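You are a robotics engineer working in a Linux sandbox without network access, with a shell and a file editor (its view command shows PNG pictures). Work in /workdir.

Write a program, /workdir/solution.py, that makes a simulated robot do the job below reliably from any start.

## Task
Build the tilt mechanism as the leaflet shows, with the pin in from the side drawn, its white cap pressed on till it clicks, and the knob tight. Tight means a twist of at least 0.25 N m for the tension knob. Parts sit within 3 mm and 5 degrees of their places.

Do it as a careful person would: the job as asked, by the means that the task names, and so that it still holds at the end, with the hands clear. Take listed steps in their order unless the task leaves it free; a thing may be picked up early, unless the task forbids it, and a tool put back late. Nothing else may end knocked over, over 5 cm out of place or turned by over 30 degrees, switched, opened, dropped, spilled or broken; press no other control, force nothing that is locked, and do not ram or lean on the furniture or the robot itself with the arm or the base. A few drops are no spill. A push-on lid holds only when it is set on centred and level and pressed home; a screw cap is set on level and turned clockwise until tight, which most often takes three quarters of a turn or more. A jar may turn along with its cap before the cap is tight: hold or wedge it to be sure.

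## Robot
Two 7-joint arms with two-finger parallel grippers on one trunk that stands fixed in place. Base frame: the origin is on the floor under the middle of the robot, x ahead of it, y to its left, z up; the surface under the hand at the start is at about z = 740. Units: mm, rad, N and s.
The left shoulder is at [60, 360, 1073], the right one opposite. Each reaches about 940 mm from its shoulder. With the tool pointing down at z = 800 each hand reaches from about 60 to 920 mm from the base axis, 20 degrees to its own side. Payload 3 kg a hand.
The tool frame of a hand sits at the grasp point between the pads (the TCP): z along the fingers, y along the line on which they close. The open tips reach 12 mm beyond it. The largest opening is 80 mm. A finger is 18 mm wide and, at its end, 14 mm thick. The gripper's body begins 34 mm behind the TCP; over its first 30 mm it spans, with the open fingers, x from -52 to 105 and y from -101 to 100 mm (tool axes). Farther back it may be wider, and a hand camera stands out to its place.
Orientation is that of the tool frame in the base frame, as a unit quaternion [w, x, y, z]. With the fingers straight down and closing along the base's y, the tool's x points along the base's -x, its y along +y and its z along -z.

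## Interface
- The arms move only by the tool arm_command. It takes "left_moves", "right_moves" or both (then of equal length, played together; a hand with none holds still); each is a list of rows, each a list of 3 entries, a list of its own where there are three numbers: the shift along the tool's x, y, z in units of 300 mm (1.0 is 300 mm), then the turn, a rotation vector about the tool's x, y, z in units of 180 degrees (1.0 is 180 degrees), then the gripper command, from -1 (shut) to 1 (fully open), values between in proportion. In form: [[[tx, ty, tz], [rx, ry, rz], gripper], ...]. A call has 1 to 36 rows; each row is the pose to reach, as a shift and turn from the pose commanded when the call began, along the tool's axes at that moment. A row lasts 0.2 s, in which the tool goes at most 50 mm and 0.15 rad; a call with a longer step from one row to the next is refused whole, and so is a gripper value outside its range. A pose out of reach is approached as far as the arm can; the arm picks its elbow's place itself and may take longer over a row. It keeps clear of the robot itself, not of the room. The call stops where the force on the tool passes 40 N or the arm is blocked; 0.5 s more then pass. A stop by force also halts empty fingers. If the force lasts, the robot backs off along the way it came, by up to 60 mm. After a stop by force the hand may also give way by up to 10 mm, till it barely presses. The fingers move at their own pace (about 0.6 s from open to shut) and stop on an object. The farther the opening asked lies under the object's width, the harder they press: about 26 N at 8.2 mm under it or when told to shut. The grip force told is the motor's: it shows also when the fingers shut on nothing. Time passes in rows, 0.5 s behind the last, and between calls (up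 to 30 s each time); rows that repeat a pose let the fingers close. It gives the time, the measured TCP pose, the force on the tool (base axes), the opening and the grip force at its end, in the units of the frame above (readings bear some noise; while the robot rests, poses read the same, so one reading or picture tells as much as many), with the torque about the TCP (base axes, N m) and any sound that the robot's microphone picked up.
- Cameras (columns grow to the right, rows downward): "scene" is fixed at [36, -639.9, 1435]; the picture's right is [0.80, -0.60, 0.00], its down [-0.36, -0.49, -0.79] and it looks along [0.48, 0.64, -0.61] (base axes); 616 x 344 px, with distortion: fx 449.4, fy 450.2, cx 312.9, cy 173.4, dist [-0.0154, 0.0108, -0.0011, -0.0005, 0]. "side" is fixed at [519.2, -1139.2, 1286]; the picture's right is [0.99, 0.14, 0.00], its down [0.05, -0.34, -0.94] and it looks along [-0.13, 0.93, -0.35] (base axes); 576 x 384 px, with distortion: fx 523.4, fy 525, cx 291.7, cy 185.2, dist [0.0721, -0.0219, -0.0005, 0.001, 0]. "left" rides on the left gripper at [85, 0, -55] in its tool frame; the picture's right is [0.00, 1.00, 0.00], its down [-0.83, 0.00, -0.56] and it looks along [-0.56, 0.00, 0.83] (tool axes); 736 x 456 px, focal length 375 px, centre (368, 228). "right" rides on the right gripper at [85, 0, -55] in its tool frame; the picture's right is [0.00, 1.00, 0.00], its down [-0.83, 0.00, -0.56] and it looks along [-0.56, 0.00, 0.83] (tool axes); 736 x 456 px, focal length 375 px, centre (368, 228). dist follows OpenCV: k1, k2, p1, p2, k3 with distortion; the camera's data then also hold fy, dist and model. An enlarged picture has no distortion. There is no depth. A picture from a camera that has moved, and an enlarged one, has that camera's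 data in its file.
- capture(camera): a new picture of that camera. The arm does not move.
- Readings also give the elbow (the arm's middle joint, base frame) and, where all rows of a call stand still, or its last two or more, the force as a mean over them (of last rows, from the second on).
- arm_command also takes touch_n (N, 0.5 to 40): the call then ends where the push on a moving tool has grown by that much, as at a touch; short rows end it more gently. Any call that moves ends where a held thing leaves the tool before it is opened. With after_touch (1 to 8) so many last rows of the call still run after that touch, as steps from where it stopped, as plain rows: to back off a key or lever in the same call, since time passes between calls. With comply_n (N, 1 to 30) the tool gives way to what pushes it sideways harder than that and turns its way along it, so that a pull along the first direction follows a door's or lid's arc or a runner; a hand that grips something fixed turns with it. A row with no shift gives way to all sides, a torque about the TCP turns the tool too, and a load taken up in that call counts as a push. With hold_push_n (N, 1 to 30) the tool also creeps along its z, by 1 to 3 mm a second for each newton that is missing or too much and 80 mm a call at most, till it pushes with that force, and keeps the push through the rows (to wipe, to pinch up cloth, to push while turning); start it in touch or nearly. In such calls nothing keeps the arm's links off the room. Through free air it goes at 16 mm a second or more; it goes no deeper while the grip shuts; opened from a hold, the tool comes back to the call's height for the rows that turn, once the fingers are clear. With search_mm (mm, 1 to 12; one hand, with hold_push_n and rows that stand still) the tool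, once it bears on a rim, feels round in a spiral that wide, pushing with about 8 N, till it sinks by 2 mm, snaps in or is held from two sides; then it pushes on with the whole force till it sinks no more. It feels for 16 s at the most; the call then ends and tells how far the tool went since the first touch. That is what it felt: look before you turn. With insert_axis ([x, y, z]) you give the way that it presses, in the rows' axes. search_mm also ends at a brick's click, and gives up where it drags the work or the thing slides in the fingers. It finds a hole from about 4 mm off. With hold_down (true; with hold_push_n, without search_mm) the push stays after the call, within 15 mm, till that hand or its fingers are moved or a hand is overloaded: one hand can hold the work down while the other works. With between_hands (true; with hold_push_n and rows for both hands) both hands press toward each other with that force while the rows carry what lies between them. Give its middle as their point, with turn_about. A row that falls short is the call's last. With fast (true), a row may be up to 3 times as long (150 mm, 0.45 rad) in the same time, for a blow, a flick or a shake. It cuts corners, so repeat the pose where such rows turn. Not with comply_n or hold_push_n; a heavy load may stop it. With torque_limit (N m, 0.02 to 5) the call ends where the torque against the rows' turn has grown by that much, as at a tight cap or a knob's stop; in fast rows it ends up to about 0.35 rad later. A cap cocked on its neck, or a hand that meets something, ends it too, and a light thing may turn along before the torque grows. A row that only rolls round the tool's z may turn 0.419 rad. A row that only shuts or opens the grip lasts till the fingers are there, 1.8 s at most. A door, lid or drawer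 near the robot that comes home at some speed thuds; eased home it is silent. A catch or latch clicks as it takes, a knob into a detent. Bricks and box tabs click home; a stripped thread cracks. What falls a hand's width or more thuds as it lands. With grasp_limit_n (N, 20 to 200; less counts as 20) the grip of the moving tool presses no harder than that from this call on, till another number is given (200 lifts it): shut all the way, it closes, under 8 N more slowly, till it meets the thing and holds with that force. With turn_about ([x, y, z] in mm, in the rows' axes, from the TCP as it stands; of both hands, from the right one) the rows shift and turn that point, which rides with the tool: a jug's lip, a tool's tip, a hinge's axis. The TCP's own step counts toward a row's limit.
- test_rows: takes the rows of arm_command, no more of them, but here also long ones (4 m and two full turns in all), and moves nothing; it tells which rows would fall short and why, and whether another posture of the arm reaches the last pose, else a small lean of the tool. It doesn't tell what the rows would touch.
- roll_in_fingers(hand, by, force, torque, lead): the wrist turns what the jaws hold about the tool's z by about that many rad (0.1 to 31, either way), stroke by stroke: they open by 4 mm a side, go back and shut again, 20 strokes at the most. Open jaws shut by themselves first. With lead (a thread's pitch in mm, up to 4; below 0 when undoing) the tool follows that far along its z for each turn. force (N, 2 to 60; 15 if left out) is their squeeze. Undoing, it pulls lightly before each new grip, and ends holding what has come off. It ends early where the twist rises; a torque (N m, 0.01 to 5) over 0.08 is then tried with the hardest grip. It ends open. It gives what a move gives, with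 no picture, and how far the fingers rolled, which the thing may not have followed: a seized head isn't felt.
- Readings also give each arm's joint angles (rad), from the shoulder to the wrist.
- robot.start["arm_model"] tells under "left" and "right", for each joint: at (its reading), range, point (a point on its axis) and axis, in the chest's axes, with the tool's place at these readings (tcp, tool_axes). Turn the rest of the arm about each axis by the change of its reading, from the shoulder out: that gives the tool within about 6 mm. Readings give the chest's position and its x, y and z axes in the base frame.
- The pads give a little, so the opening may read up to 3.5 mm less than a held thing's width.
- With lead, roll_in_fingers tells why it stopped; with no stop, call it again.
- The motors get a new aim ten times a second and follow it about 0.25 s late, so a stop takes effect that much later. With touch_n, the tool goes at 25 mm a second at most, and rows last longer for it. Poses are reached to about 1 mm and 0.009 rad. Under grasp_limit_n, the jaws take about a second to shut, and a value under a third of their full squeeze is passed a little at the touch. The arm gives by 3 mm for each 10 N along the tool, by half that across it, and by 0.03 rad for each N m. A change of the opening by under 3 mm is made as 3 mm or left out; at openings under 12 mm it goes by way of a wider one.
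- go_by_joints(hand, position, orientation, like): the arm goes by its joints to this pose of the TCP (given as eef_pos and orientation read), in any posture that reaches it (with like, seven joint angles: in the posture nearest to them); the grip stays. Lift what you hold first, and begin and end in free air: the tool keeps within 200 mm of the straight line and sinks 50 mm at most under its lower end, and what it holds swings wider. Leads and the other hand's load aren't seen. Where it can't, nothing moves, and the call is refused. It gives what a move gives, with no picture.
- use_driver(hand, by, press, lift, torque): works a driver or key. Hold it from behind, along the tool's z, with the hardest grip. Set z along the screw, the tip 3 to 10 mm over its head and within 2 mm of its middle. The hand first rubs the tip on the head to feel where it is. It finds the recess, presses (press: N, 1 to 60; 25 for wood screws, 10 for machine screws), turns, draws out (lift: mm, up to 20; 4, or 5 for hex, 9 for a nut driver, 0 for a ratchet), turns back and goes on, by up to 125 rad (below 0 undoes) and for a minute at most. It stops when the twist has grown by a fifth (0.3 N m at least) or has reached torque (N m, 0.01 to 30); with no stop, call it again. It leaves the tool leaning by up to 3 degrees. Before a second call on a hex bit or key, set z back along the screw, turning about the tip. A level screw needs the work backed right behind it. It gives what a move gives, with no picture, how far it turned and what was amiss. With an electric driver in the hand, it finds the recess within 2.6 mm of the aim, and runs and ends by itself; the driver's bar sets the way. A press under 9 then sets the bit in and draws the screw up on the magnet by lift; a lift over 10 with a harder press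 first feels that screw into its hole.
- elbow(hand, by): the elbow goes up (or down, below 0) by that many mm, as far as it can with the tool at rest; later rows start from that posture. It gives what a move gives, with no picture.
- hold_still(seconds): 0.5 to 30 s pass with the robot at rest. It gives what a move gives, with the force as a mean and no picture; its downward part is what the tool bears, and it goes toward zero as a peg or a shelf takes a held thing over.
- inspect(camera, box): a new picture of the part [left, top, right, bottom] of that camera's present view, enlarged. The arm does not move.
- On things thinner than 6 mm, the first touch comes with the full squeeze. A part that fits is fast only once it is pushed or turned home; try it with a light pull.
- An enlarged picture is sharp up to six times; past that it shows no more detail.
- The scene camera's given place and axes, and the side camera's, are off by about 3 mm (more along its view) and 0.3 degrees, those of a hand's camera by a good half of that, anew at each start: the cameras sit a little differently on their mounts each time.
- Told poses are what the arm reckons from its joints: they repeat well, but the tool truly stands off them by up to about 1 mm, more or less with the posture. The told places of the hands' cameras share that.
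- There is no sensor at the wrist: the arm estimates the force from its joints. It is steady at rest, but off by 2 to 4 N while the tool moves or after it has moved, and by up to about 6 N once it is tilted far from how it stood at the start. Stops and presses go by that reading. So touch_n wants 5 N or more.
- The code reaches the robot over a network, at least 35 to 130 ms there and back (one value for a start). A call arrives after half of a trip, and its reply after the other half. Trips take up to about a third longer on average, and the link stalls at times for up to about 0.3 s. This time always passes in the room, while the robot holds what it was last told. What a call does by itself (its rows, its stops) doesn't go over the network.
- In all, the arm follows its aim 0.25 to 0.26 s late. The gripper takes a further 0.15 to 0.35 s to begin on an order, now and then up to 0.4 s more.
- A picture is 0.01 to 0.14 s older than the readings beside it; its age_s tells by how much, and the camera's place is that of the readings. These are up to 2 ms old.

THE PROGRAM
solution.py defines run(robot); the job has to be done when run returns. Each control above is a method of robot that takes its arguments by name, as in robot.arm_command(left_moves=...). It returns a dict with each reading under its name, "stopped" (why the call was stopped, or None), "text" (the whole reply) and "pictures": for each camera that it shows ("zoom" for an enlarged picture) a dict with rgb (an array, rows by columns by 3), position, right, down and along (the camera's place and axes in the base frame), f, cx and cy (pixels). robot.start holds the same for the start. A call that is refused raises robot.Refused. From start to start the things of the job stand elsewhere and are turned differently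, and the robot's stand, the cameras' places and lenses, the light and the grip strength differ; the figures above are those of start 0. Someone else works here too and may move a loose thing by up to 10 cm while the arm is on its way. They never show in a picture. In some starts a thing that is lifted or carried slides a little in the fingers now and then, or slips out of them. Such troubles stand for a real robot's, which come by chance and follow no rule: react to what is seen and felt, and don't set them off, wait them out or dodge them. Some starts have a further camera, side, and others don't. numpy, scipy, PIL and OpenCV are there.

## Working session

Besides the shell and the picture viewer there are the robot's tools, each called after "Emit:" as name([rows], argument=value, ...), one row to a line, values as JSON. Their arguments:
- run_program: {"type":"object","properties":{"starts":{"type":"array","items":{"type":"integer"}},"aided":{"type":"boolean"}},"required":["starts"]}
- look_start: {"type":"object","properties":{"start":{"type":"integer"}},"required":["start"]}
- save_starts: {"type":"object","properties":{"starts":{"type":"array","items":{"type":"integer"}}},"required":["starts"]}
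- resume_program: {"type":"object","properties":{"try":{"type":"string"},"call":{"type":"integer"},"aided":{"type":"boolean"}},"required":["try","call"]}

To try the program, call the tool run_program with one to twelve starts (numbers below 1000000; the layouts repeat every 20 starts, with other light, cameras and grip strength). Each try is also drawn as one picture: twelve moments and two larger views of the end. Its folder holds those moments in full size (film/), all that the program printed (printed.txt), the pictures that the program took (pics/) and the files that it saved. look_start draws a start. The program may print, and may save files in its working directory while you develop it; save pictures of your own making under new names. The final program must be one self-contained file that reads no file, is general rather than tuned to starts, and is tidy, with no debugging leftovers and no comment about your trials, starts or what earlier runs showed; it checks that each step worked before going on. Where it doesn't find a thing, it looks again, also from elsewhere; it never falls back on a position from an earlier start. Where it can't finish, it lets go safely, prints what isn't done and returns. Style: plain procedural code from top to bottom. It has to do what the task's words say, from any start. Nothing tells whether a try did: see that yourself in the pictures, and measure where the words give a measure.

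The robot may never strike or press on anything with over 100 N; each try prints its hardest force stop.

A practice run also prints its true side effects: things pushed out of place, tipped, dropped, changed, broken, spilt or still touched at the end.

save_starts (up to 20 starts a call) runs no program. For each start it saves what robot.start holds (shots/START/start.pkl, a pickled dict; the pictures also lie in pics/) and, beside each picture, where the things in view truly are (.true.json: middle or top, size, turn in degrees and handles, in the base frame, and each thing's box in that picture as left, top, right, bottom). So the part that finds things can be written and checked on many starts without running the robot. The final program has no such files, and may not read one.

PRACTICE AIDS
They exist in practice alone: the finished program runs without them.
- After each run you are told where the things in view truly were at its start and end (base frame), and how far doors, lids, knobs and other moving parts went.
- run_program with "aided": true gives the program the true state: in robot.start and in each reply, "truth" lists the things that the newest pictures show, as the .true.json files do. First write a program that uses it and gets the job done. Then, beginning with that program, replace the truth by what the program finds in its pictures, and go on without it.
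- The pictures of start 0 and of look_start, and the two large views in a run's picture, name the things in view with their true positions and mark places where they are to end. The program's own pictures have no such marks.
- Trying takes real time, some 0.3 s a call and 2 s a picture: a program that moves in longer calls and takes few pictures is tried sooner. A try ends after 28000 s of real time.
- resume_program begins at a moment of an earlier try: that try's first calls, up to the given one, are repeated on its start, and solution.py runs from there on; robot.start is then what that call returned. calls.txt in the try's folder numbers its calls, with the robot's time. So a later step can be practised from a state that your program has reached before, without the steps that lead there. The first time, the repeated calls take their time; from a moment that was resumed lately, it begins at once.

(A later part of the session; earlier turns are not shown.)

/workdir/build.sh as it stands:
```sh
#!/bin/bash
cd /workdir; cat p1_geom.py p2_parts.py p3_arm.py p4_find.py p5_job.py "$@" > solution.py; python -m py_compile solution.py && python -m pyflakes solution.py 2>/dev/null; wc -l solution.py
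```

```bash
cd /workdir && tail -c +25001 p5_job.py
```

```text
im, PARTS[held.name].entry + 3.5), 0.8)
        try:
            for stage in stages:
                move({hand: tool_short_of(hand, aim, stage)}, 10, touch_n=9)
                check_plate(hand)
                if held_short(hand, aim) > stage + 3:
                    break
            if held_short(hand, aim) < enough:
                return let_go(hand)
        finally:
            if hand in state.held:
                go(hand, outside, 6, 10)
    raise Setback(f"the {held.name} does not slide to its place")


def fingertips_at(name, gap):
    """The tool pose with the shut fingertips this far behind the seated pin's head or the cap.
    The hands lean apart, so that both wrists have room."""
    lean = down((0, 0, 0), 0, -0.55 if name == "pin" else -0.33)
    return short_of(name, SEATS[name], gap - BOUNDS[name][0, 0]) @ lean @ pose((8.6, 0, -9.5))


def bring_fingertips(hand, name):
    """Set the shut fingertips against the pin's head or the cap."""
    set_jaws(hand, 0, 20)
    if apart(tool(hand), fingertips_at(name, 0)) > 25:
        travel(hand, fingertips_at(name, 14))
        check_plate(hand)
        creep(hand, fingertips_at(name, 14))
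        check_plate(hand)
    move({hand: fingertips_at(name, 0.3)}, 10, touch_n=8)


def insert_pin():
    """Push the pin from the left through cheeks and housing."""
    seat = SEATS["pin"]
    if not is_built("pin", seat):
        hand = fetch("pin", plate() @ seat, hands=["left"])
        last = slide_in(hand, seat, (PARTS["pin"].entry - 13, 30, 6, -0.5), 9)
        if still_to_go("pin", seat, last)[0] > 1.5:
            bring_fingertips(hand, "pin")
            go(hand, shifted(fingertips_at("pin", 5), (0, 0, 50)), 6, 20)
        check_seated(hand, "pin", seat, last)


def fit_cap():
    """Slide the cap on the pin's tip, and press head and cap together between the fingertips till it clicks."""
    seat = SEATS["cap"]
    if not is_built("cap", seat):
        line_up(fetch("cap", plate() @ seat, hands=["right"]), seat)
        bring_fingertips("left", "pin")
        state.clicked = False
        slide_in("right", seat, (0,), PARTS["cap"].entry - 6)
        state.built.append(("cap", seat))
    bring_fingertips("left", "pin")
    bring_fingertips("right", "cap")
    inward = {hand: -SIDE[hand] * plate()[:3, 1] for hand in SIDE}
    for _ in range(14):
        squeeze = np.mean([-inward[hand] @ state.reading[hand + "_force"] for hand in SIDE])
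        if state.clicked or abs(squeeze) > 33:
            break
        call("arm_command", **{hand + "_moves": [row(hand, pose(0.8 * inward[hand] @ tool(hand)[:3, :3]))] * 2
                               for hand in SIDE})
    move({hand: shifted(tool(hand), -15 * inward[hand]) for hand in SIDE}, 10)
    state.jaws.update(left=40, right=40)
    move({hand: shifted(tool(hand), (0, 0, 50)) for hand in SIDE}, 20)
    check_plate("right")
    T, share = see("right", "cap", plate() @ seat, tilt=0.03)
    if not state.clicked or share > sure("cap") and still_to_go("cap", seat, T)[0] > 2.5:
        state.clicked, state.slipped["cap"] = False, ("right", plate() @ state.built.pop()[1])
        raise Setback("the cap has not clicked home")


def straddle_knob(hand):
    """Put the open fingers on two opposite flats of the knob, in the middle of the wrist's range.
    Tells how far the knob has to go down its thread."""
    set_jaws(hand, 68)
    if length((tool(hand) - plate() @ SEATS["knob"])[:2, 3]) > 12:
        approach(hand, plate() @ SEATS["knob"] @ down((0, 0, 60)))
    check_plate(hand)
    last = plate() @ state.built[-1][1]
    knob, share = see(hand, "knob", last, 2, 0.02, starts=LOOKS["knob"].alike, reach=5)
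    if share < sure("knob") - 0.1:
        state.built.pop()
        state.slipped["knob"] = hand, last
        raise Setback("the knob is not seen on the bolt")
    state.built[-1] = "knob", inv(plate()) @ knob
    grasps = [level(knob) @ fold @ PARTS["knob"].grips[0] for fold in PARTS["knob"].folds]
    grasp = min(grasps, key=lambda T: abs(wrist_turn(hand, T)[1] - 0.5))
    creep(hand, grasp, 1.2)
    return (knob - plate())[2, 3] - KNOB_HOME_Z


def roll(hand, by):
    stopped = call("roll_in_fingers", hand=hand, by=by, force=20, torque=0.35, lead=THREAD_PITCH)["stopped"]
    state.jaws[hand] = min(80, opening(hand))
    state.built[-1] = "knob", inv(plate()) @ level(tool(hand) @ inv(PARTS["knob"].grips[0]))
    return stopped


def twists(hand, count):
    return np.array([call("hold_still", seconds=0.5)[hand + "_torque"][2] for _ in range(count)])


def tighten(hand):
    """Turn the straddled knob in small steps, bearing down to keep the plate still. Tells whether it got tight.
    The reading swings between the twist at which the knob gives and lower ones, so the second highest counts."""
    unloaded, tight = twists(hand, 3).mean(), False
    set_jaws(hand, PARTS["knob"].width + 4)
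    set_jaws(hand, 0, 20)
    set_jaws(hand, 0)
    for _ in range(7):
        rows = [row(hand, flat(0, 0, 0, angle)) for angle in (0, 0, 0.05, 0.1, 0.15, 0.15)]
        call("arm_command", hold_push_n=22, **{hand + "_moves": rows})
        tight = np.sort(twists(hand, 10))[-2] - unloaded > SURELY_TIGHT
        if tight:
            break
    set_jaws(hand, 68)
    rise(hand, OVER_ALL + 56)
    return tight


def fit_knob():
    """Set the knob on the bolt, run it down, and turn it, bearing down to keep the plate still, till it is tight."""
    if not is_built("knob", SEATS["knob"]):
        hand = state.turning_hand = fetch("knob", plate() @ SEATS["knob"], PARTS["knob"].grips[:1])
        lower_onto(hand, SEATS["knob"])
        state.built.append(("knob", inv(plate()) @ tool(hand) @ state.held.pop(hand).pose))
        roll(hand, 2 * PI)
    hand = state.turning_hand
    for _ in range(8):
        to_turn = straddle_knob(hand) / THREAD_PITCH * 2 * PI
        if roll(hand, float(np.clip(to_turn + 3, 3, 16))) and to_turn < 14:
            break
    for _ in range(3):
        if straddle_knob(hand) > 2:
            raise Setback("the knob has not run down the bolt")
        if tighten(hand):
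            return
    raise Setback("the knob does not get tight")


# ---------------------------------------------------------------- the job

def clear_hands():
    """After a setback, lift both hands off the work, and open those that are empty."""
    for hand in SIDE:
        try:
            if hand not in state.held and opening(hand) > 3:
                set_jaws(hand, max(opening(hand) + 4, state.jaws[hand]))
            rise(hand, clear_height(hand, tool(hand), obstacles()))
            if hand not in state.held:
                set_jaws(hand, 80)
        except Setback as why:
            print(why)


def attempt(what, step, *arguments):
    """Do a step, again after each setback or fault. Tells whether it worked."""
    state.headroom = 0
    for _ in range(12):
        try:
            step(*arguments)
            return True
        except Exception as why:
            print(f"{what}: {why}")
            clear_hands()
    return False


def leave():
    """Put down what is still held, and take the hands away."""
    for hand in list(state.held):
        put_aside(hand)
    for hand in SIDE:
        if state.places["mat"]:
            rest(hand)


def begin(robot):
    vars(state).update(
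        robot=robot, reading=robot.start, jaws={hand: 80.0 for hand in SIDE}, clicked=False, turning_hand="right",
        cameras={hand: SimpleNamespace(share=-1) for hand in SIDE}, grey={}, white=np.zeros(CELLS), mat_score=0,
        places={name: [] for name in LOOKS}, cradles={}, leaflet=np.zeros((0, 3)), held={}, slipped={}, built=[],
        tried=[])
    state.aim = {hand: tool(hand) for hand in SIDE}
    for hand in SIDE:
        calibrate(hand)


STEPS = [("finding the parts", survey, 3),
         ("placing the plate", place_plate),
         ("the first rubber stop", stack, "stop", SEATS["stops"][0]),
         ("the second rubber stop", stack, "stop", SEATS["stops"][1]),
         ("the housing", stack, "housing", SEATS["housing"]),
         ("the pin", insert_pin),
         ("the cap", fit_cap),
         ("the cup", stack, "cup", SEATS["cup"]),
         ("the spring", stack, "spring", SEATS["spring"]),
         ("the cover", stack, "cover", SEATS["cover"]),
         ("the knob", fit_knob)]


def run(robot):
    begin(robot)
    steps = list(STEPS)
    while steps and attempt(*steps[0]):
        steps.pop(0)
    attempt("leaving", leave)
    print("Not done: " + ", ".join(step[0] for step in steps) if steps else "The tilt mechanism is built.")
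```

```bash
cd /workdir && mkdir -p bak5 && cp p?_*.py bak5/ && ./build.sh && grep -n "open(\|pickle\|import " solution.py && cat debug.py | head -80 && ls runs | tail -5
```

```text
1785 solution.py
1:import re
2:from contextlib import suppress
3:from itertools import product
4:from types import SimpleNamespace
6:import cv2
7:import numpy as np
8:from scipy.spatial import cKDTree
9:from scipy.spatial.transform import Rotation


# ================= development only
_fit, _call, _see, _attempt, _plan, _count = fit, call, see, attempt, plan_pick, [0, 0]
np.set_printoptions(precision=2, suppress=True, linewidth=200)
_log = open("log.txt", "w", buffering=1)
_last = {}


def log(*a):
    print(*a, file=_log)


def fit(views, shape, guess, slack, others=(), reach=4.0):
    T, share, n = _fit(views, shape, guess, slack, others, reach)
    _last.setdefault("fits", []).append((round(float(share), 2), n))
    if len(shape) == 1 and shape[0] is SHAPES["pin"][0]:
        _last["head"] = " head %.2f/%d" % _last["fits"].pop()
    _last.update(view=views[0], others=others)
    return T, share, n


def see(hand, name, guess, *a, **k):
    _last["fits"], _last["head"] = [], ""
    T, share = _see(hand, name, guess, *a, **k)
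    _count[0] += 1
    rel = six(inv(plate()) @ T) * (1, 1, 1, 57.3, 57.3, 57.3) if state.places["plate"] and name != "plate" and length((T - plate())[:2, 3]) < 130 else ""
    log(f"   see {_count[0]:03d} {hand[0]} {name} {share:.2f}", " ".join("%.2f/%d" % f for f in sorted(_last["fits"])[::-1][:3]) if len(_last["fits"]) > 1 else "", "up %s" % T[2, :3] if T[2, 2] < 0.99 else "", "at", T[:3, 3], "yaw %.1f" % np.degrees(yaw_of(T)),
        "moved", six(inv(guess) @ T) * (1, 1, 1, 57.3, 57.3, 57.3), rel, _last["head"])
    view = _last["view"]
    im = (255 * (view["soft"] / 255) ** 0.7).astype(np.uint8).copy()
    for u, v in project(view, apply(T, visible_edges(view, shape_of(hand, name), T, _last["others"])[:, :3])):
        cv2.circle(im, (int(u * 8), int(v * 8)), 8, (255, 0, 255), -1, cv2.LINE_AA, 3)
    im = im[::-1, ::-1, ::-1].copy()
    cv2.putText(im, f"{_count[0]:03d} {name} {share:.2f}", (5, 20), 0, 0.7, (0, 255, 255), 2)
    cv2.imwrite(f"fit_{_count[0]:03d}.jpg", im)
    return T, share


def call(control, **arguments):
    _count[1] += 1
    r = _call(control, **arguments)
    if control not in ("capture", "inspect", "test_rows"):
        extra = [l for l in r["text"].split("\n") if not l.startswith(("left_", "right_", "chest", "time_s", "truth", "left joints", "right joints"))]
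        for h in [h for h in SIDE if h + "_moves" in arguments or arguments.get("hand") == h or control == "hold_still" and h == getattr(state, "turning_hand", "")]:
            T = tool(h)
            log(f"      [{_count[1]} t={r['time_s']:.0f}] {h[0]} {len(arguments[h + '_moves']) if h + '_moves' in arguments else control}", T[:3, 3].round(1), "yaw %.0f" % np.degrees(np.arctan2(-T[0, 1], T[1, 1])), "F", np.array(r[h + "_force"]),
                "Mz", r[h + "_torque"][2], "o", r[h + "_opening"], "g", r[h + "_finger_force"], "q", np.array(r[h + "_joint angles"])[[0, 1, 2, 6]], "Ey", round(r[h + "_elbow"][1]),
                {k: v for k, v in arguments.items() if not k.endswith("moves") and k not in ("position", "orientation", "like", "seconds", "hand")} or "", " | ".join(extra)[:300])
    return r


def plan_pick(name, *a):
    p = _plan(name, *a)
    G = p.place @ p.grip
    log("  plan", name, p.hand, "ready" if p.ready else "RELAY", "cost %.2f" % p.cost, p.place[:3, 3], "up", p.place[2, :3], "gap %.1f" % clearance(G, grasp_boxes(p.width, 4), obstacles(but=p.place)), "w", p.width, np.array(p.point), "tilt %.2f" % np.arcsin(G[2, 0]), "last", p.last_tilt)
    return p


def attempt(what, step, *arguments):
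    import pickle
    log("=====", what, "after call", _count[1])
    pickle.dump({k: v for k, v in vars(state).items() if k != "robot"}, open(f"state_{_count[1]}.pkl", "wb"))

    def logged(*a):
        try:
            step(*a)
        except Setback as why:
            log("!!!!! SETBACK", why)
            raise
        except Exception:
            import traceback
            log("!!!!! FAULT", traceback.format_exc())
            print("FAULT", traceback.format_exc()[-300:])
            raise SystemExit
            raise
    return _attempt(what, logged, *arguments)
043_start345
043_start348
043_start352
043_start357
043_start367
```

Emit:
run_program(starts=[400,401,402,403,404,405,406,407,408,409,410,411])

```text
start 400: the program ran to its end; ended at 634 s after 429 calls; force stops 0; side effects: none; picture: runs/044_start400/film.png
truly, at the start (base frame, mm): seat plate middle [492.0, 1.0, 791.0], turned -99.0 degrees; rubber stop middle [307.0, -68.0, 745.0], turned 96.0 degrees; rubber stop middle [265.0, 106.0, 745.0], turned 160.0 degrees; rocker housing middle [405.0, 204.0, 770.0], turned 107.0 degrees; pivot pin middle [444.0, 352.0, 770.0], turned 0.0 degrees; spring cup middle [405.0, -213.0, 745.0], turned 73.0 degrees; tilt spring middle [482.0, -213.0, 760.0], turned 103.0 degrees; spring cover middle [559.0, -184.0, 753.0], turned -147.0 degrees; pin cap middle [357.0, -140.0, 769.0], turned 180.0 degrees; tension knob middle [453.0, -303.0, 754.0], turned 151.0 degrees; leaflet middle [733.0, 52.0, 873.0], turned -90.0 degrees; masking tape middle [825.0, -390.0, 752.0], turned -90.0 degrees
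truly, at the end (base frame, mm): seat plate middle [490.0, 43.0, 791.0], turned -90.0 degrees; rubber stop middle [569.0, 43.0, 752.0], turned -162.0 degrees; rubber stop middle [424.0, 42.0, 752.0], turned 163.0 degrees; rocker housing middle [495.0, 44.0, 787.0], turned -90.0 degrees; pivot pin middle [490.0, 44.0, 770.0], turned 0.0 degrees; spring cup middle [540.0, 43.0, 790.0], turned 103.0 degrees; tilt spring middle [540.0, 43.0, 808.0], turned 93.0 degrees; spring cover middle [540.0, 43.0, 817.0], turned -117.0 degrees; pin cap middle [490.0, 3.0, 770.0], turned 180.0 degrees; tension knob middle [540.0, 43.0, 845.0], turned -78.0 degrees; masking tape middle [825.0, -390.0, 752.0], turned -90.0 degrees; folding rule middle [845.0, 460.0, 757.0], turned -80.0 degrees
the cup: the cup is not under the hand
The tilt mechanism is built.

start 401: the program ran to its end; ended at 570 s after 369 calls; force stops 0; side effects: none; picture: runs/044_start401/film.png
truly, at the start (base frame, mm): seat plate middle [518.0, 115.0, 791.0], turned 14.0 degrees; rubber stop middle [432.0, 471.0, 745.0], turned -79.0 degrees; rubber stop middle [460.0, 373.0, 745.0], turned -99.0 degrees; rocker housing middle [688.0, 368.0, 770.0], turned 28.0 degrees; pivot pin middle [545.0, 402.0, 770.0], turned 0.0 degrees; spring cup middle [529.0, -71.0, 745.0], turned -143.0 degrees; tilt spring middle [402.0, -84.0, 760.0], turned 25.0 degrees; spring cover middle [540.0, -257.0, 753.0], turned 57.0 degrees; pin cap middle [457.0, -90.0, 769.0], turned 180.0 degrees; tension knob middle [631.0, -118.0, 754.0], turned -170.0 degrees
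truly, at the end (base frame, mm): seat plate middle [591.0, 92.0, 791.0], turned -91.0 degrees; rubber stop middle [670.0, 91.0, 752.0], turned -65.0 degrees; rubber stop middle [525.0, 93.0, 752.0], turned -145.0 degrees; rocker housing middle [597.0, 92.0, 787.0], turned -91.0 degrees; pivot pin middle [591.0, 93.0, 770.0], turned 0.0 degrees; spring cup middle [641.0, 91.0, 790.0], turned -114.0 degrees; tilt spring middle [641.0, 90.0, 808.0], turned -69.0 degrees; spring cover middle [641.0, 92.0, 817.0], turned 86.0 degrees; pin cap middle [591.0, 52.0, 770.0], turned 180.0 degrees; tension knob middle [641.0, 91.0, 845.0], turned -24.0 degrees
The tilt mechanism is built.

start 402: the program ran to its end; ended at 533 s after 338 calls; force stops 0; side effects: none; picture: runs/044_start402/film.png
truly, at the start (base frame, mm): seat plate middle [726.0, 155.0, 791.0], turned 139.0 degrees; rubber stop middle [497.0, 99.0, 745.0], turned -119.0 degrees; rubber stop middle [481.0, 187.0, 745.0], turned 85.0 degrees; rocker housing middle [532.0, 461.0, 770.0], turned 89.0 degrees; pivot pin middle [644.0, 452.0, 770.0], turned 0.0 degrees; spring cup middle [588.0, -168.0, 745.0], turned 51.0 degrees; tilt spring middle [660.0, -127.0, 760.0], turned 156.0 degrees; spring cover middle [772.0, -203.0, 753.0], turned 126.0 degrees; pin cap middle [557.0, -40.0, 769.0], turned 180.0 degrees; tension knob middle [750.0, -59.0, 754.0], turned 34.0 degrees
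truly, at the end (base frame, mm): seat plate middle [631.0, 82.0, 791.0], turned -90.0 degrees; rubber stop middle [565.0, 82.0, 752.0], turned -164.0 degrees; rubber stop middle [710.0, 82.0, 752.0], turned 161.0 degrees; rocker housing middle [637.0, 82.0, 787.0], turned -90.0 degrees; pivot pin middle [631.0, 83.0, 770.0], turned 0.0 degrees; spring cup middle [681.0, 82.0, 790.0], turned 66.0 degrees; tilt spring middle [681.0, 82.0, 808.0], turned 150.0 degrees; spring cover middle [681.0, 82.0, 817.0], turned 141.0 degrees; pin cap middle [631.0, 42.0, 770.0], turned -180.0 degrees; tension knob middle [681.0, 82.0, 845.0], turned -171.0 degrees
The tilt mechanism is built.

start 403: the program ran to its end; ended at 538 s after 354 calls; force stops 0; side effects: none; picture: runs/044_start403/film.png
truly, at the start (base frame, mm): seat plate middle [585.0, 72.0, 791.0], turned -1.0 degrees; rubber stop middle [474.0, 87.0, 745.0], turned -68.0 degrees; rubber stop middle [499.0, 256.0, 745.0], turned 161.0 degrees; rocker housing middle [713.0, 360.0, 770.0], turned -150.0 degrees; pivot pin middle [594.0, 352.0, 770.0], turned 0.0 degrees; spring cup middle [594.0, -132.0, 745.0], turned -74.0 degrees; tilt spring middle [688.0, -101.0, 760.0], turned 147.0 degrees; spring cover middle [718.0, -166.0, 753.0], turned 88.0 degrees; pin cap middle [507.0, -140.0, 769.0], turned 180.0 degrees; tension knob middle [585.0, -239.0, 754.0], turned 11.0 degrees
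truly, at the end (base frame, mm): seat plate middle [634.0, 39.0, 791.0], turned -90.0 degrees; rubber stop middle [568.0, 40.0, 752.0], turned -68.0 degrees; rubber stop middle [713.0, 39.0, 752.0], turned -139.0 degrees; rocker housing middle [641.0, 39.0, 787.0], turned -91.0 degrees; pivot pin middle [634.0, 40.0, 770.0], turned 0.0 degrees; spring cup middle [684.0, 39.0, 790.0], turned -75.0 degrees; tilt spring middle [684.0, 39.0, 808.0], turned 141.0 degrees; spring cover middle [684.0, 40.0, 817.0], turned 102.0 degrees; pin cap middle [634.0, 0.0, 770.0], turned -180.0 degrees; tension knob middle [684.0, 39.0, 845.0], turned 177.0 degrees
The tilt mechanism is built.

start 404: the program ran to its end; ended at 669 s after 428 calls; force stops 0; side effects: none; picture: runs/044_start404/film.png
truly, at the start (base frame, mm): seat plate middle [545.0, 152.0, 791.0], turned -54.0 degrees; rubber stop middle [552.0, 304.0, 745.0], turned 141.0 degrees; rubber stop middle [467.0, 323.0, 745.0], turned -180.0 degrees; rocker housing middle [724.0, 412.0, 770.0], turned -38.0 degrees; pivot pin middle [595.0, 452.0, 770.0], turned 0.0 degrees; spring cup middle [699.0, -73.0, 745.0], turned -109.0 degrees; tilt spring middle [595.0, -104.0, 760.0], turned 123.0 degrees; spring cover middle [723.0, -178.0, 753.0], turned 172.0 degrees; pin cap middle [507.0, -40.0, 769.0], turned 180.0 degrees; tension knob middle [548.0, -256.0, 754.0], turned -159.0 degrees
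truly, at the end (base frame, mm): seat plate middle [588.0, 103.0, 791.0], turned -90.0 degrees; rubber stop middle [668.0, 102.0, 752.0], turned -167.0 degrees; rubber stop middle [522.0, 104.0, 752.0], turned 158.0 degrees; rocker housing middle [594.0, 104.0, 787.0], turned -90.0 degrees; pivot pin middle [588.0, 104.0, 770.0], turned 0.0 degrees; spring cup middle [638.0, 103.0, 790.0], turned -110.0 degrees; tilt spring middle [638.0, 103.0, 808.0], turned 111.0 degrees; spring cover middle [639.0, 102.0, 817.0], turned -158.0 degrees; pin cap middle [588.0, 63.0, 770.0], turned 180.0 degrees; tension knob middle [638.0, 103.0, 845.0], turned -21.0 degrees
the first rubber stop: the stop is not under the hand
the housing: the housing has slipped out of the fingers
the knob: the knob has slipped out of the fingers
The tilt mechanism is built.

start 405: the program ran to its end; ended at 569 s after 360 calls; force stops 0; side effects: none; picture: runs/044_start405/film.png
truly, at the start (base frame, mm): seat plate middle [658.0, 39.0, 791.0], turned 98.0 degrees; rubber stop middle [436.0, 306.0, 745.0], turned 129.0 degrees; rubber stop middle [466.0, 449.0, 745.0], turned 84.0 degrees; rocker housing middle [724.0, 258.0, 770.0], turned -138.0 degrees; pivot pin middle [595.0, 352.0, 770.0], turned 0.0 degrees; spring cup middle [466.0, -83.0, 745.0], turned 25.0 degrees; tilt spring middle [459.0, 20.0, 760.0], turned -5.0 degrees; spring cover middle [762.0, -245.0, 753.0], turned 45.0 degrees; pin cap middle [507.0, -140.0, 769.0], turned 180.0 degrees; tension knob middle [670.0, -152.0, 754.0], turned 172.0 degrees
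truly, at the end (base frame, mm): seat plate middle [631.0, 40.0, 791.0], turned -90.0 degrees; rubber stop middle [710.0, 39.0, 752.0], turned 173.0 degrees; rubber stop middle [565.0, 40.0, 752.0], turned 23.0 degrees; rocker housing middle [637.0, 40.0, 787.0], turned -91.0 degrees; pivot pin middle [631.0, 41.0, 770.0], turned 0.0 degrees; spring cup middle [682.0, 40.0, 790.0], turned 39.0 degrees; tilt spring middle [682.0, 40.0, 808.0], turned 59.0 degrees; spring cover middle [682.0, 39.0, 817.0], turned 59.0 degrees; pin cap middle [631.0, 0.0, 770.0], turned 180.0 degrees; tension knob middle [681.0, 40.0, 845.0], turned -69.0 degrees
The tilt mechanism is built.

start 406: the program ran to its end; ended at 602 s after 397 calls; force stops 0; side effects: none; picture: runs/044_start406/film.png
truly, at the start (base frame, mm): seat plate middle [421.0, -86.0, 791.0], turned -122.0 degrees; rubber stop middle [531.0, 292.0, 745.0], turned -7.0 degrees; rubber stop middle [372.0, 167.0, 745.0], turned -29.0 degrees; rocker housing middle [495.0, 132.0, 770.0], turned -105.0 degrees; pivot pin middle [444.0, 252.0, 770.0], turned 0.0 degrees; spring cup middle [509.0, -306.0, 745.0], turned -158.0 degrees; tilt spring middle [310.0, -278.0, 760.0], turned 174.0 degrees; spring cover middle [602.0, -218.0, 753.0], turned -93.0 degrees; pin cap middle [357.0, -240.0, 769.0], turned 180.0 degrees; tension knob middle [497.0, -385.0, 754.0], turned -140.0 degrees; leaflet middle [782.0, -44.0, 873.0], turned -102.0 degrees; masking tape middle [825.0, -490.0, 752.0], turned -90.0 degrees; folding rule middle [845.0, 360.0, 757.0], turned -80.0 degrees
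truly, at the end (base frame, mm): seat plate middle [492.0, -60.0, 791.0], turned -90.0 degrees; rubber stop middle [571.0, -60.0, 752.0], turned 23.0 degrees; rubber stop middle [426.0, -59.0, 752.0], turned -75.0 degrees; rocker housing middle [497.0, -59.0, 787.0], turned -91.0 degrees; pivot pin middle [492.0, -59.0, 770.0], turned 0.0 degrees; spring cup middle [541.0, -60.0, 790.0], turned -144.0 degrees; tilt spring middle [542.0, -60.0, 808.0], turned 100.0 degrees; spring cover middle [542.0, -60.0, 817.0], turned -50.0 degrees; pin cap middle [492.0, -99.0, 770.0], turned 180.0 degrees; tension knob middle [542.0, -60.0, 845.0], turned -22.0 degrees; masking tape middle [825.0, -490.0, 752.0], turned -90.0 degrees; folding rule middle [845.0, 360.0, 757.0], turned -80.0 degrees
The tilt mechanism is built.

start 407: the program ran to its end; ended at 626 s after 386 calls; force stops 1, the hardest at 40 N; side effects: none; picture: runs/044_start407/film.png
truly, at the start (base frame, mm): seat plate middle [707.0, 149.0, 791.0], turned 75.0 degrees; rubber stop middle [704.0, 441.0, 745.0], turned -51.0 degrees; rubber stop middle [487.0, 124.0, 745.0], turned -116.0 degrees; rocker housing middle [543.0, 406.0, 770.0], turned 32.0 degrees; pivot pin middle [644.0, 452.0, 770.0], turned 0.0 degrees; spring cup middle [630.0, -291.0, 745.0], turned -117.0 degrees; tilt spring middle [568.0, -117.0, 760.0], turned -108.0 degrees; spring cover middle [774.0, -59.0, 753.0], turned -67.0 degrees; pin cap middle [557.0, -40.0, 769.0], turned 180.0 degrees; tension knob middle [677.0, -128.0, 754.0], turned 69.0 degrees
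truly, at the end (base frame, mm): seat plate middle [624.0, 89.0, 791.0], turned -91.0 degrees; rubber stop middle [558.0, 91.0, 752.0], turned -96.0 degrees; rubber stop middle [703.0, 88.0, 752.0], turned -86.0 degrees; rocker housing middle [630.0, 90.0, 787.0], turned -92.0 degrees; pivot pin middle [624.0, 91.0, 770.0], turned -1.0 degrees; spring cup middle [674.0, 88.0, 790.0], turned 1.0 degrees; tilt spring middle [674.0, 89.0, 808.0], turned -116.0 degrees; spring cover middle [674.0, 88.0, 817.0], turned -87.0 degrees; pin cap middle [623.0, 50.0, 770.0], turned 179.0 degrees; tension knob middle [674.0, 89.0, 845.0], turned -134.0 degrees
the cover: the cover is not under the hand
The tilt mechanism is built.

start 408: the program ran to its end; ended at 576 s after 375 calls; force stops 0; side effects: none; picture: runs/044_start408/film.png
truly, at the start (base frame, mm): seat plate middle [615.0, -64.0, 791.0], turned -91.0 degrees; rubber stop middle [656.0, 132.0, 745.0], turned 69.0 degrees; rubber stop middle [502.0, 380.0, 745.0], turned 138.0 degrees; rocker housing middle [665.0, 266.0, 770.0], turned -9.0 degrees; pivot pin middle [595.0, 302.0, 770.0], turned 0.0 degrees; spring cup middle [448.0, -138.0, 745.0], turned -108.0 degrees; tilt spring middle [590.0, -326.0, 760.0], turned 7.0 degrees; spring cover middle [877.0, -309.0, 753.0], turned -106.0 degrees; pin cap middle [507.0, -190.0, 769.0], turned 180.0 degrees; tension knob middle [645.0, -205.0, 754.0], turned -85.0 degrees
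truly, at the end (base frame, mm): seat plate middle [638.0, -15.0, 791.0], turned -89.0 degrees; rubber stop middle [717.0, -14.0, 752.0], turned 162.0 degrees; rubber stop middle [572.0, -15.0, 752.0], turned 109.0 degrees; rocker housing middle [644.0, -15.0, 787.0], turned -89.0 degrees; pivot pin middle [638.0, -14.0, 770.0], turned 1.0 degrees; spring cup middle [688.0, -15.0, 790.0], turned -123.0 degrees; tilt spring middle [689.0, -15.0, 808.0], turned 15.0 degrees; spring cover middle [688.0, -14.0, 817.0], turned -61.0 degrees; pin cap middle [638.0, -55.0, 770.0], turned -179.0 degrees; tension knob middle [688.0, -14.0, 845.0], turned 63.0 degrees
the housing: the housing has slipped out of the fingers
The tilt mechanism is built.

start 409: the program ran to its end; ended at 675 s after 494 calls; force stops 1, the hardest at 40 N; side effects: none; picture: runs/044_start409/film.png
truly, at the start (base frame, mm): seat plate middle [592.0, 93.0, 791.0], turned 30.0 degrees; rubber stop middle [471.0, 365.0, 745.0], turned -12.0 degrees; rubber stop middle [417.0, 161.0, 745.0], turned 126.0 degrees; rocker housing middle [591.0, 300.0, 770.0], turned -90.0 degrees; pivot pin middle [545.0, 402.0, 770.0], turned 0.0 degrees; spring cup middle [669.0, -88.0, 745.0], turned 128.0 degrees; tilt spring middle [524.0, -196.0, 760.0], turned 26.0 degrees; spring cover middle [409.0, -13.0, 753.0], turned -124.0 degrees; pin cap middle [457.0, -90.0, 769.0], turned 180.0 degrees; tension knob middle [638.0, -225.0, 754.0], turned 118.0 degrees
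truly, at the end (base frame, mm): seat plate middle [589.0, 93.0, 791.0], turned -91.0 degrees; rubber stop middle [523.0, 95.0, 752.0], turned -72.0 degrees; rubber stop middle [668.0, 92.0, 752.0], turned -163.0 degrees; rocker housing middle [596.0, 94.0, 787.0], turned -91.0 degrees; pivot pin middle [590.0, 95.0, 770.0], turned 0.0 degrees; spring cup middle [639.0, 93.0, 790.0], turned 124.0 degrees; tilt spring middle [639.0, 93.0, 808.0], turned 12.0 degrees; spring cover middle [640.0, 94.0, 817.0], turned -125.0 degrees; pin cap middle [590.0, 54.0, 770.0], turned -180.0 degrees; tension knob middle [639.0, 93.0, 845.0], turned -134.0 degrees
the housing: the housing has slipped out of the fingers
The tilt mechanism is built.

start 410: the program ran to its end; ended at 561 s after 375 calls; force stops 0; side effects: none; picture: runs/044_start410/film.png
truly, at the start (base frame, mm): seat plate middle [699.0, 135.0, 791.0], turned -86.0 degrees; rubber stop middle [508.0, 139.0, 745.0], turned 29.0 degrees; rubber stop middle [469.0, 202.0, 745.0], turned 114.0 degrees; rocker housing middle [784.0, 432.0, 770.0], turned -9.0 degrees; pivot pin middle [645.0, 452.0, 770.0], turned 0.0 degrees; spring cup middle [729.0, -21.0, 745.0], turned -72.0 degrees; tilt spring middle [498.0, 27.0, 760.0], turned -93.0 degrees; spring cover middle [693.0, -192.0, 753.0], turned -31.0 degrees; pin cap middle [557.0, -40.0, 769.0], turned 180.0 degrees; tension knob middle [663.0, 290.0, 754.0], turned -156.0 degrees
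truly, at the end (base frame, mm): seat plate middle [641.0, 90.0, 791.0], turned -91.0 degrees; rubber stop middle [575.0, 92.0, 752.0], turned -18.0 degrees; rubber stop middle [720.0, 89.0, 752.0], turned -171.0 degrees; rocker housing middle [647.0, 91.0, 787.0], turned -91.0 degrees; pivot pin middle [641.0, 91.0, 770.0], turned -1.0 degrees; spring cup middle [692.0, 90.0, 790.0], turned -44.0 degrees; tilt spring middle [691.0, 90.0, 808.0], turned -115.0 degrees; spring cover middle [691.0, 90.0, 817.0], turned -18.0 degrees; pin cap middle [640.0, 51.0, 770.0], turned 179.0 degrees; tension knob middle [691.0, 90.0, 845.0], turned -23.0 degrees
the cup: the cup is not under the hand
The tilt mechanism is built.

start 411: the program ran to its end; ended at 552 s after 350 calls; force stops 0; side effects: none; picture: runs/044_start411/film.png
truly, at the start (base frame, mm): seat plate middle [470.0, 71.0, 791.0], turned 173.0 degrees; rubber stop middle [392.0, 242.0, 745.0], turned -30.0 degrees; rubber stop middle [580.0, 250.0, 745.0], turned 60.0 degrees; rocker housing middle [521.0, 332.0, 770.0], turned 179.0 degrees; pivot pin middle [444.0, 352.0, 770.0], turned 0.0 degrees; spring cup middle [491.0, -358.0, 745.0], turned -104.0 degrees; tilt spring middle [663.0, -323.0, 760.0], turned -157.0 degrees; spring cover middle [330.0, -59.0, 753.0], turned 133.0 degrees; pin cap middle [357.0, -140.0, 769.0], turned 180.0 degrees; tension knob middle [485.0, -206.0, 754.0], turned -140.0 degrees; leaflet middle [739.0, 57.0, 873.0], turned -88.0 degrees
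truly, at the end (base frame, mm): seat plate middle [489.0, 40.0, 791.0], turned -90.0 degrees; rubber stop middle [423.0, 41.0, 752.0], turned -61.0 degrees; rubber stop middle [568.0, 39.0, 752.0], turned 89.0 degrees; rocker housing middle [496.0, 41.0, 787.0], turned -90.0 degrees; pivot pin middle [489.0, 41.0, 770.0], turned 0.0 degrees; spring cup middle [539.0, 40.0, 790.0], turned -60.0 degrees; tilt spring middle [539.0, 40.0, 808.0], turned -150.0 degrees; spring cover middle [539.0, 40.0, 817.0], turned 133.0 degrees; pin cap middle [489.0, 0.0, 770.0], turned 180.0 degrees; tension knob middle [539.0, 40.0, 845.0], turned -6.0 degrees; masking tape middle [825.0, -390.0, 752.0], turned -90.0 degrees; folding rule middle [845.0, 460.0, 757.0], turned -80.0 degrees
The tilt mechanism is built.
```

```bash
cd /workdir && ls runs/044_start407 && head -5 runs/044_start407/calls.txt | cut -c1-300 && grep -n -i "force\|stop" runs/044_start407/calls.txt | head -10 | cut -c1-300; grep -n -i "force" runs/044_start409/calls.txt | head | cut -c1-300
```

```text
calls.txt
film
film.png
pics
printed.txt
solution.py
1 0.1 s capture
2 0.3 s capture
3 1.2 s arm_command
4 3.4 s arm_command
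5 3.5 s capture
```

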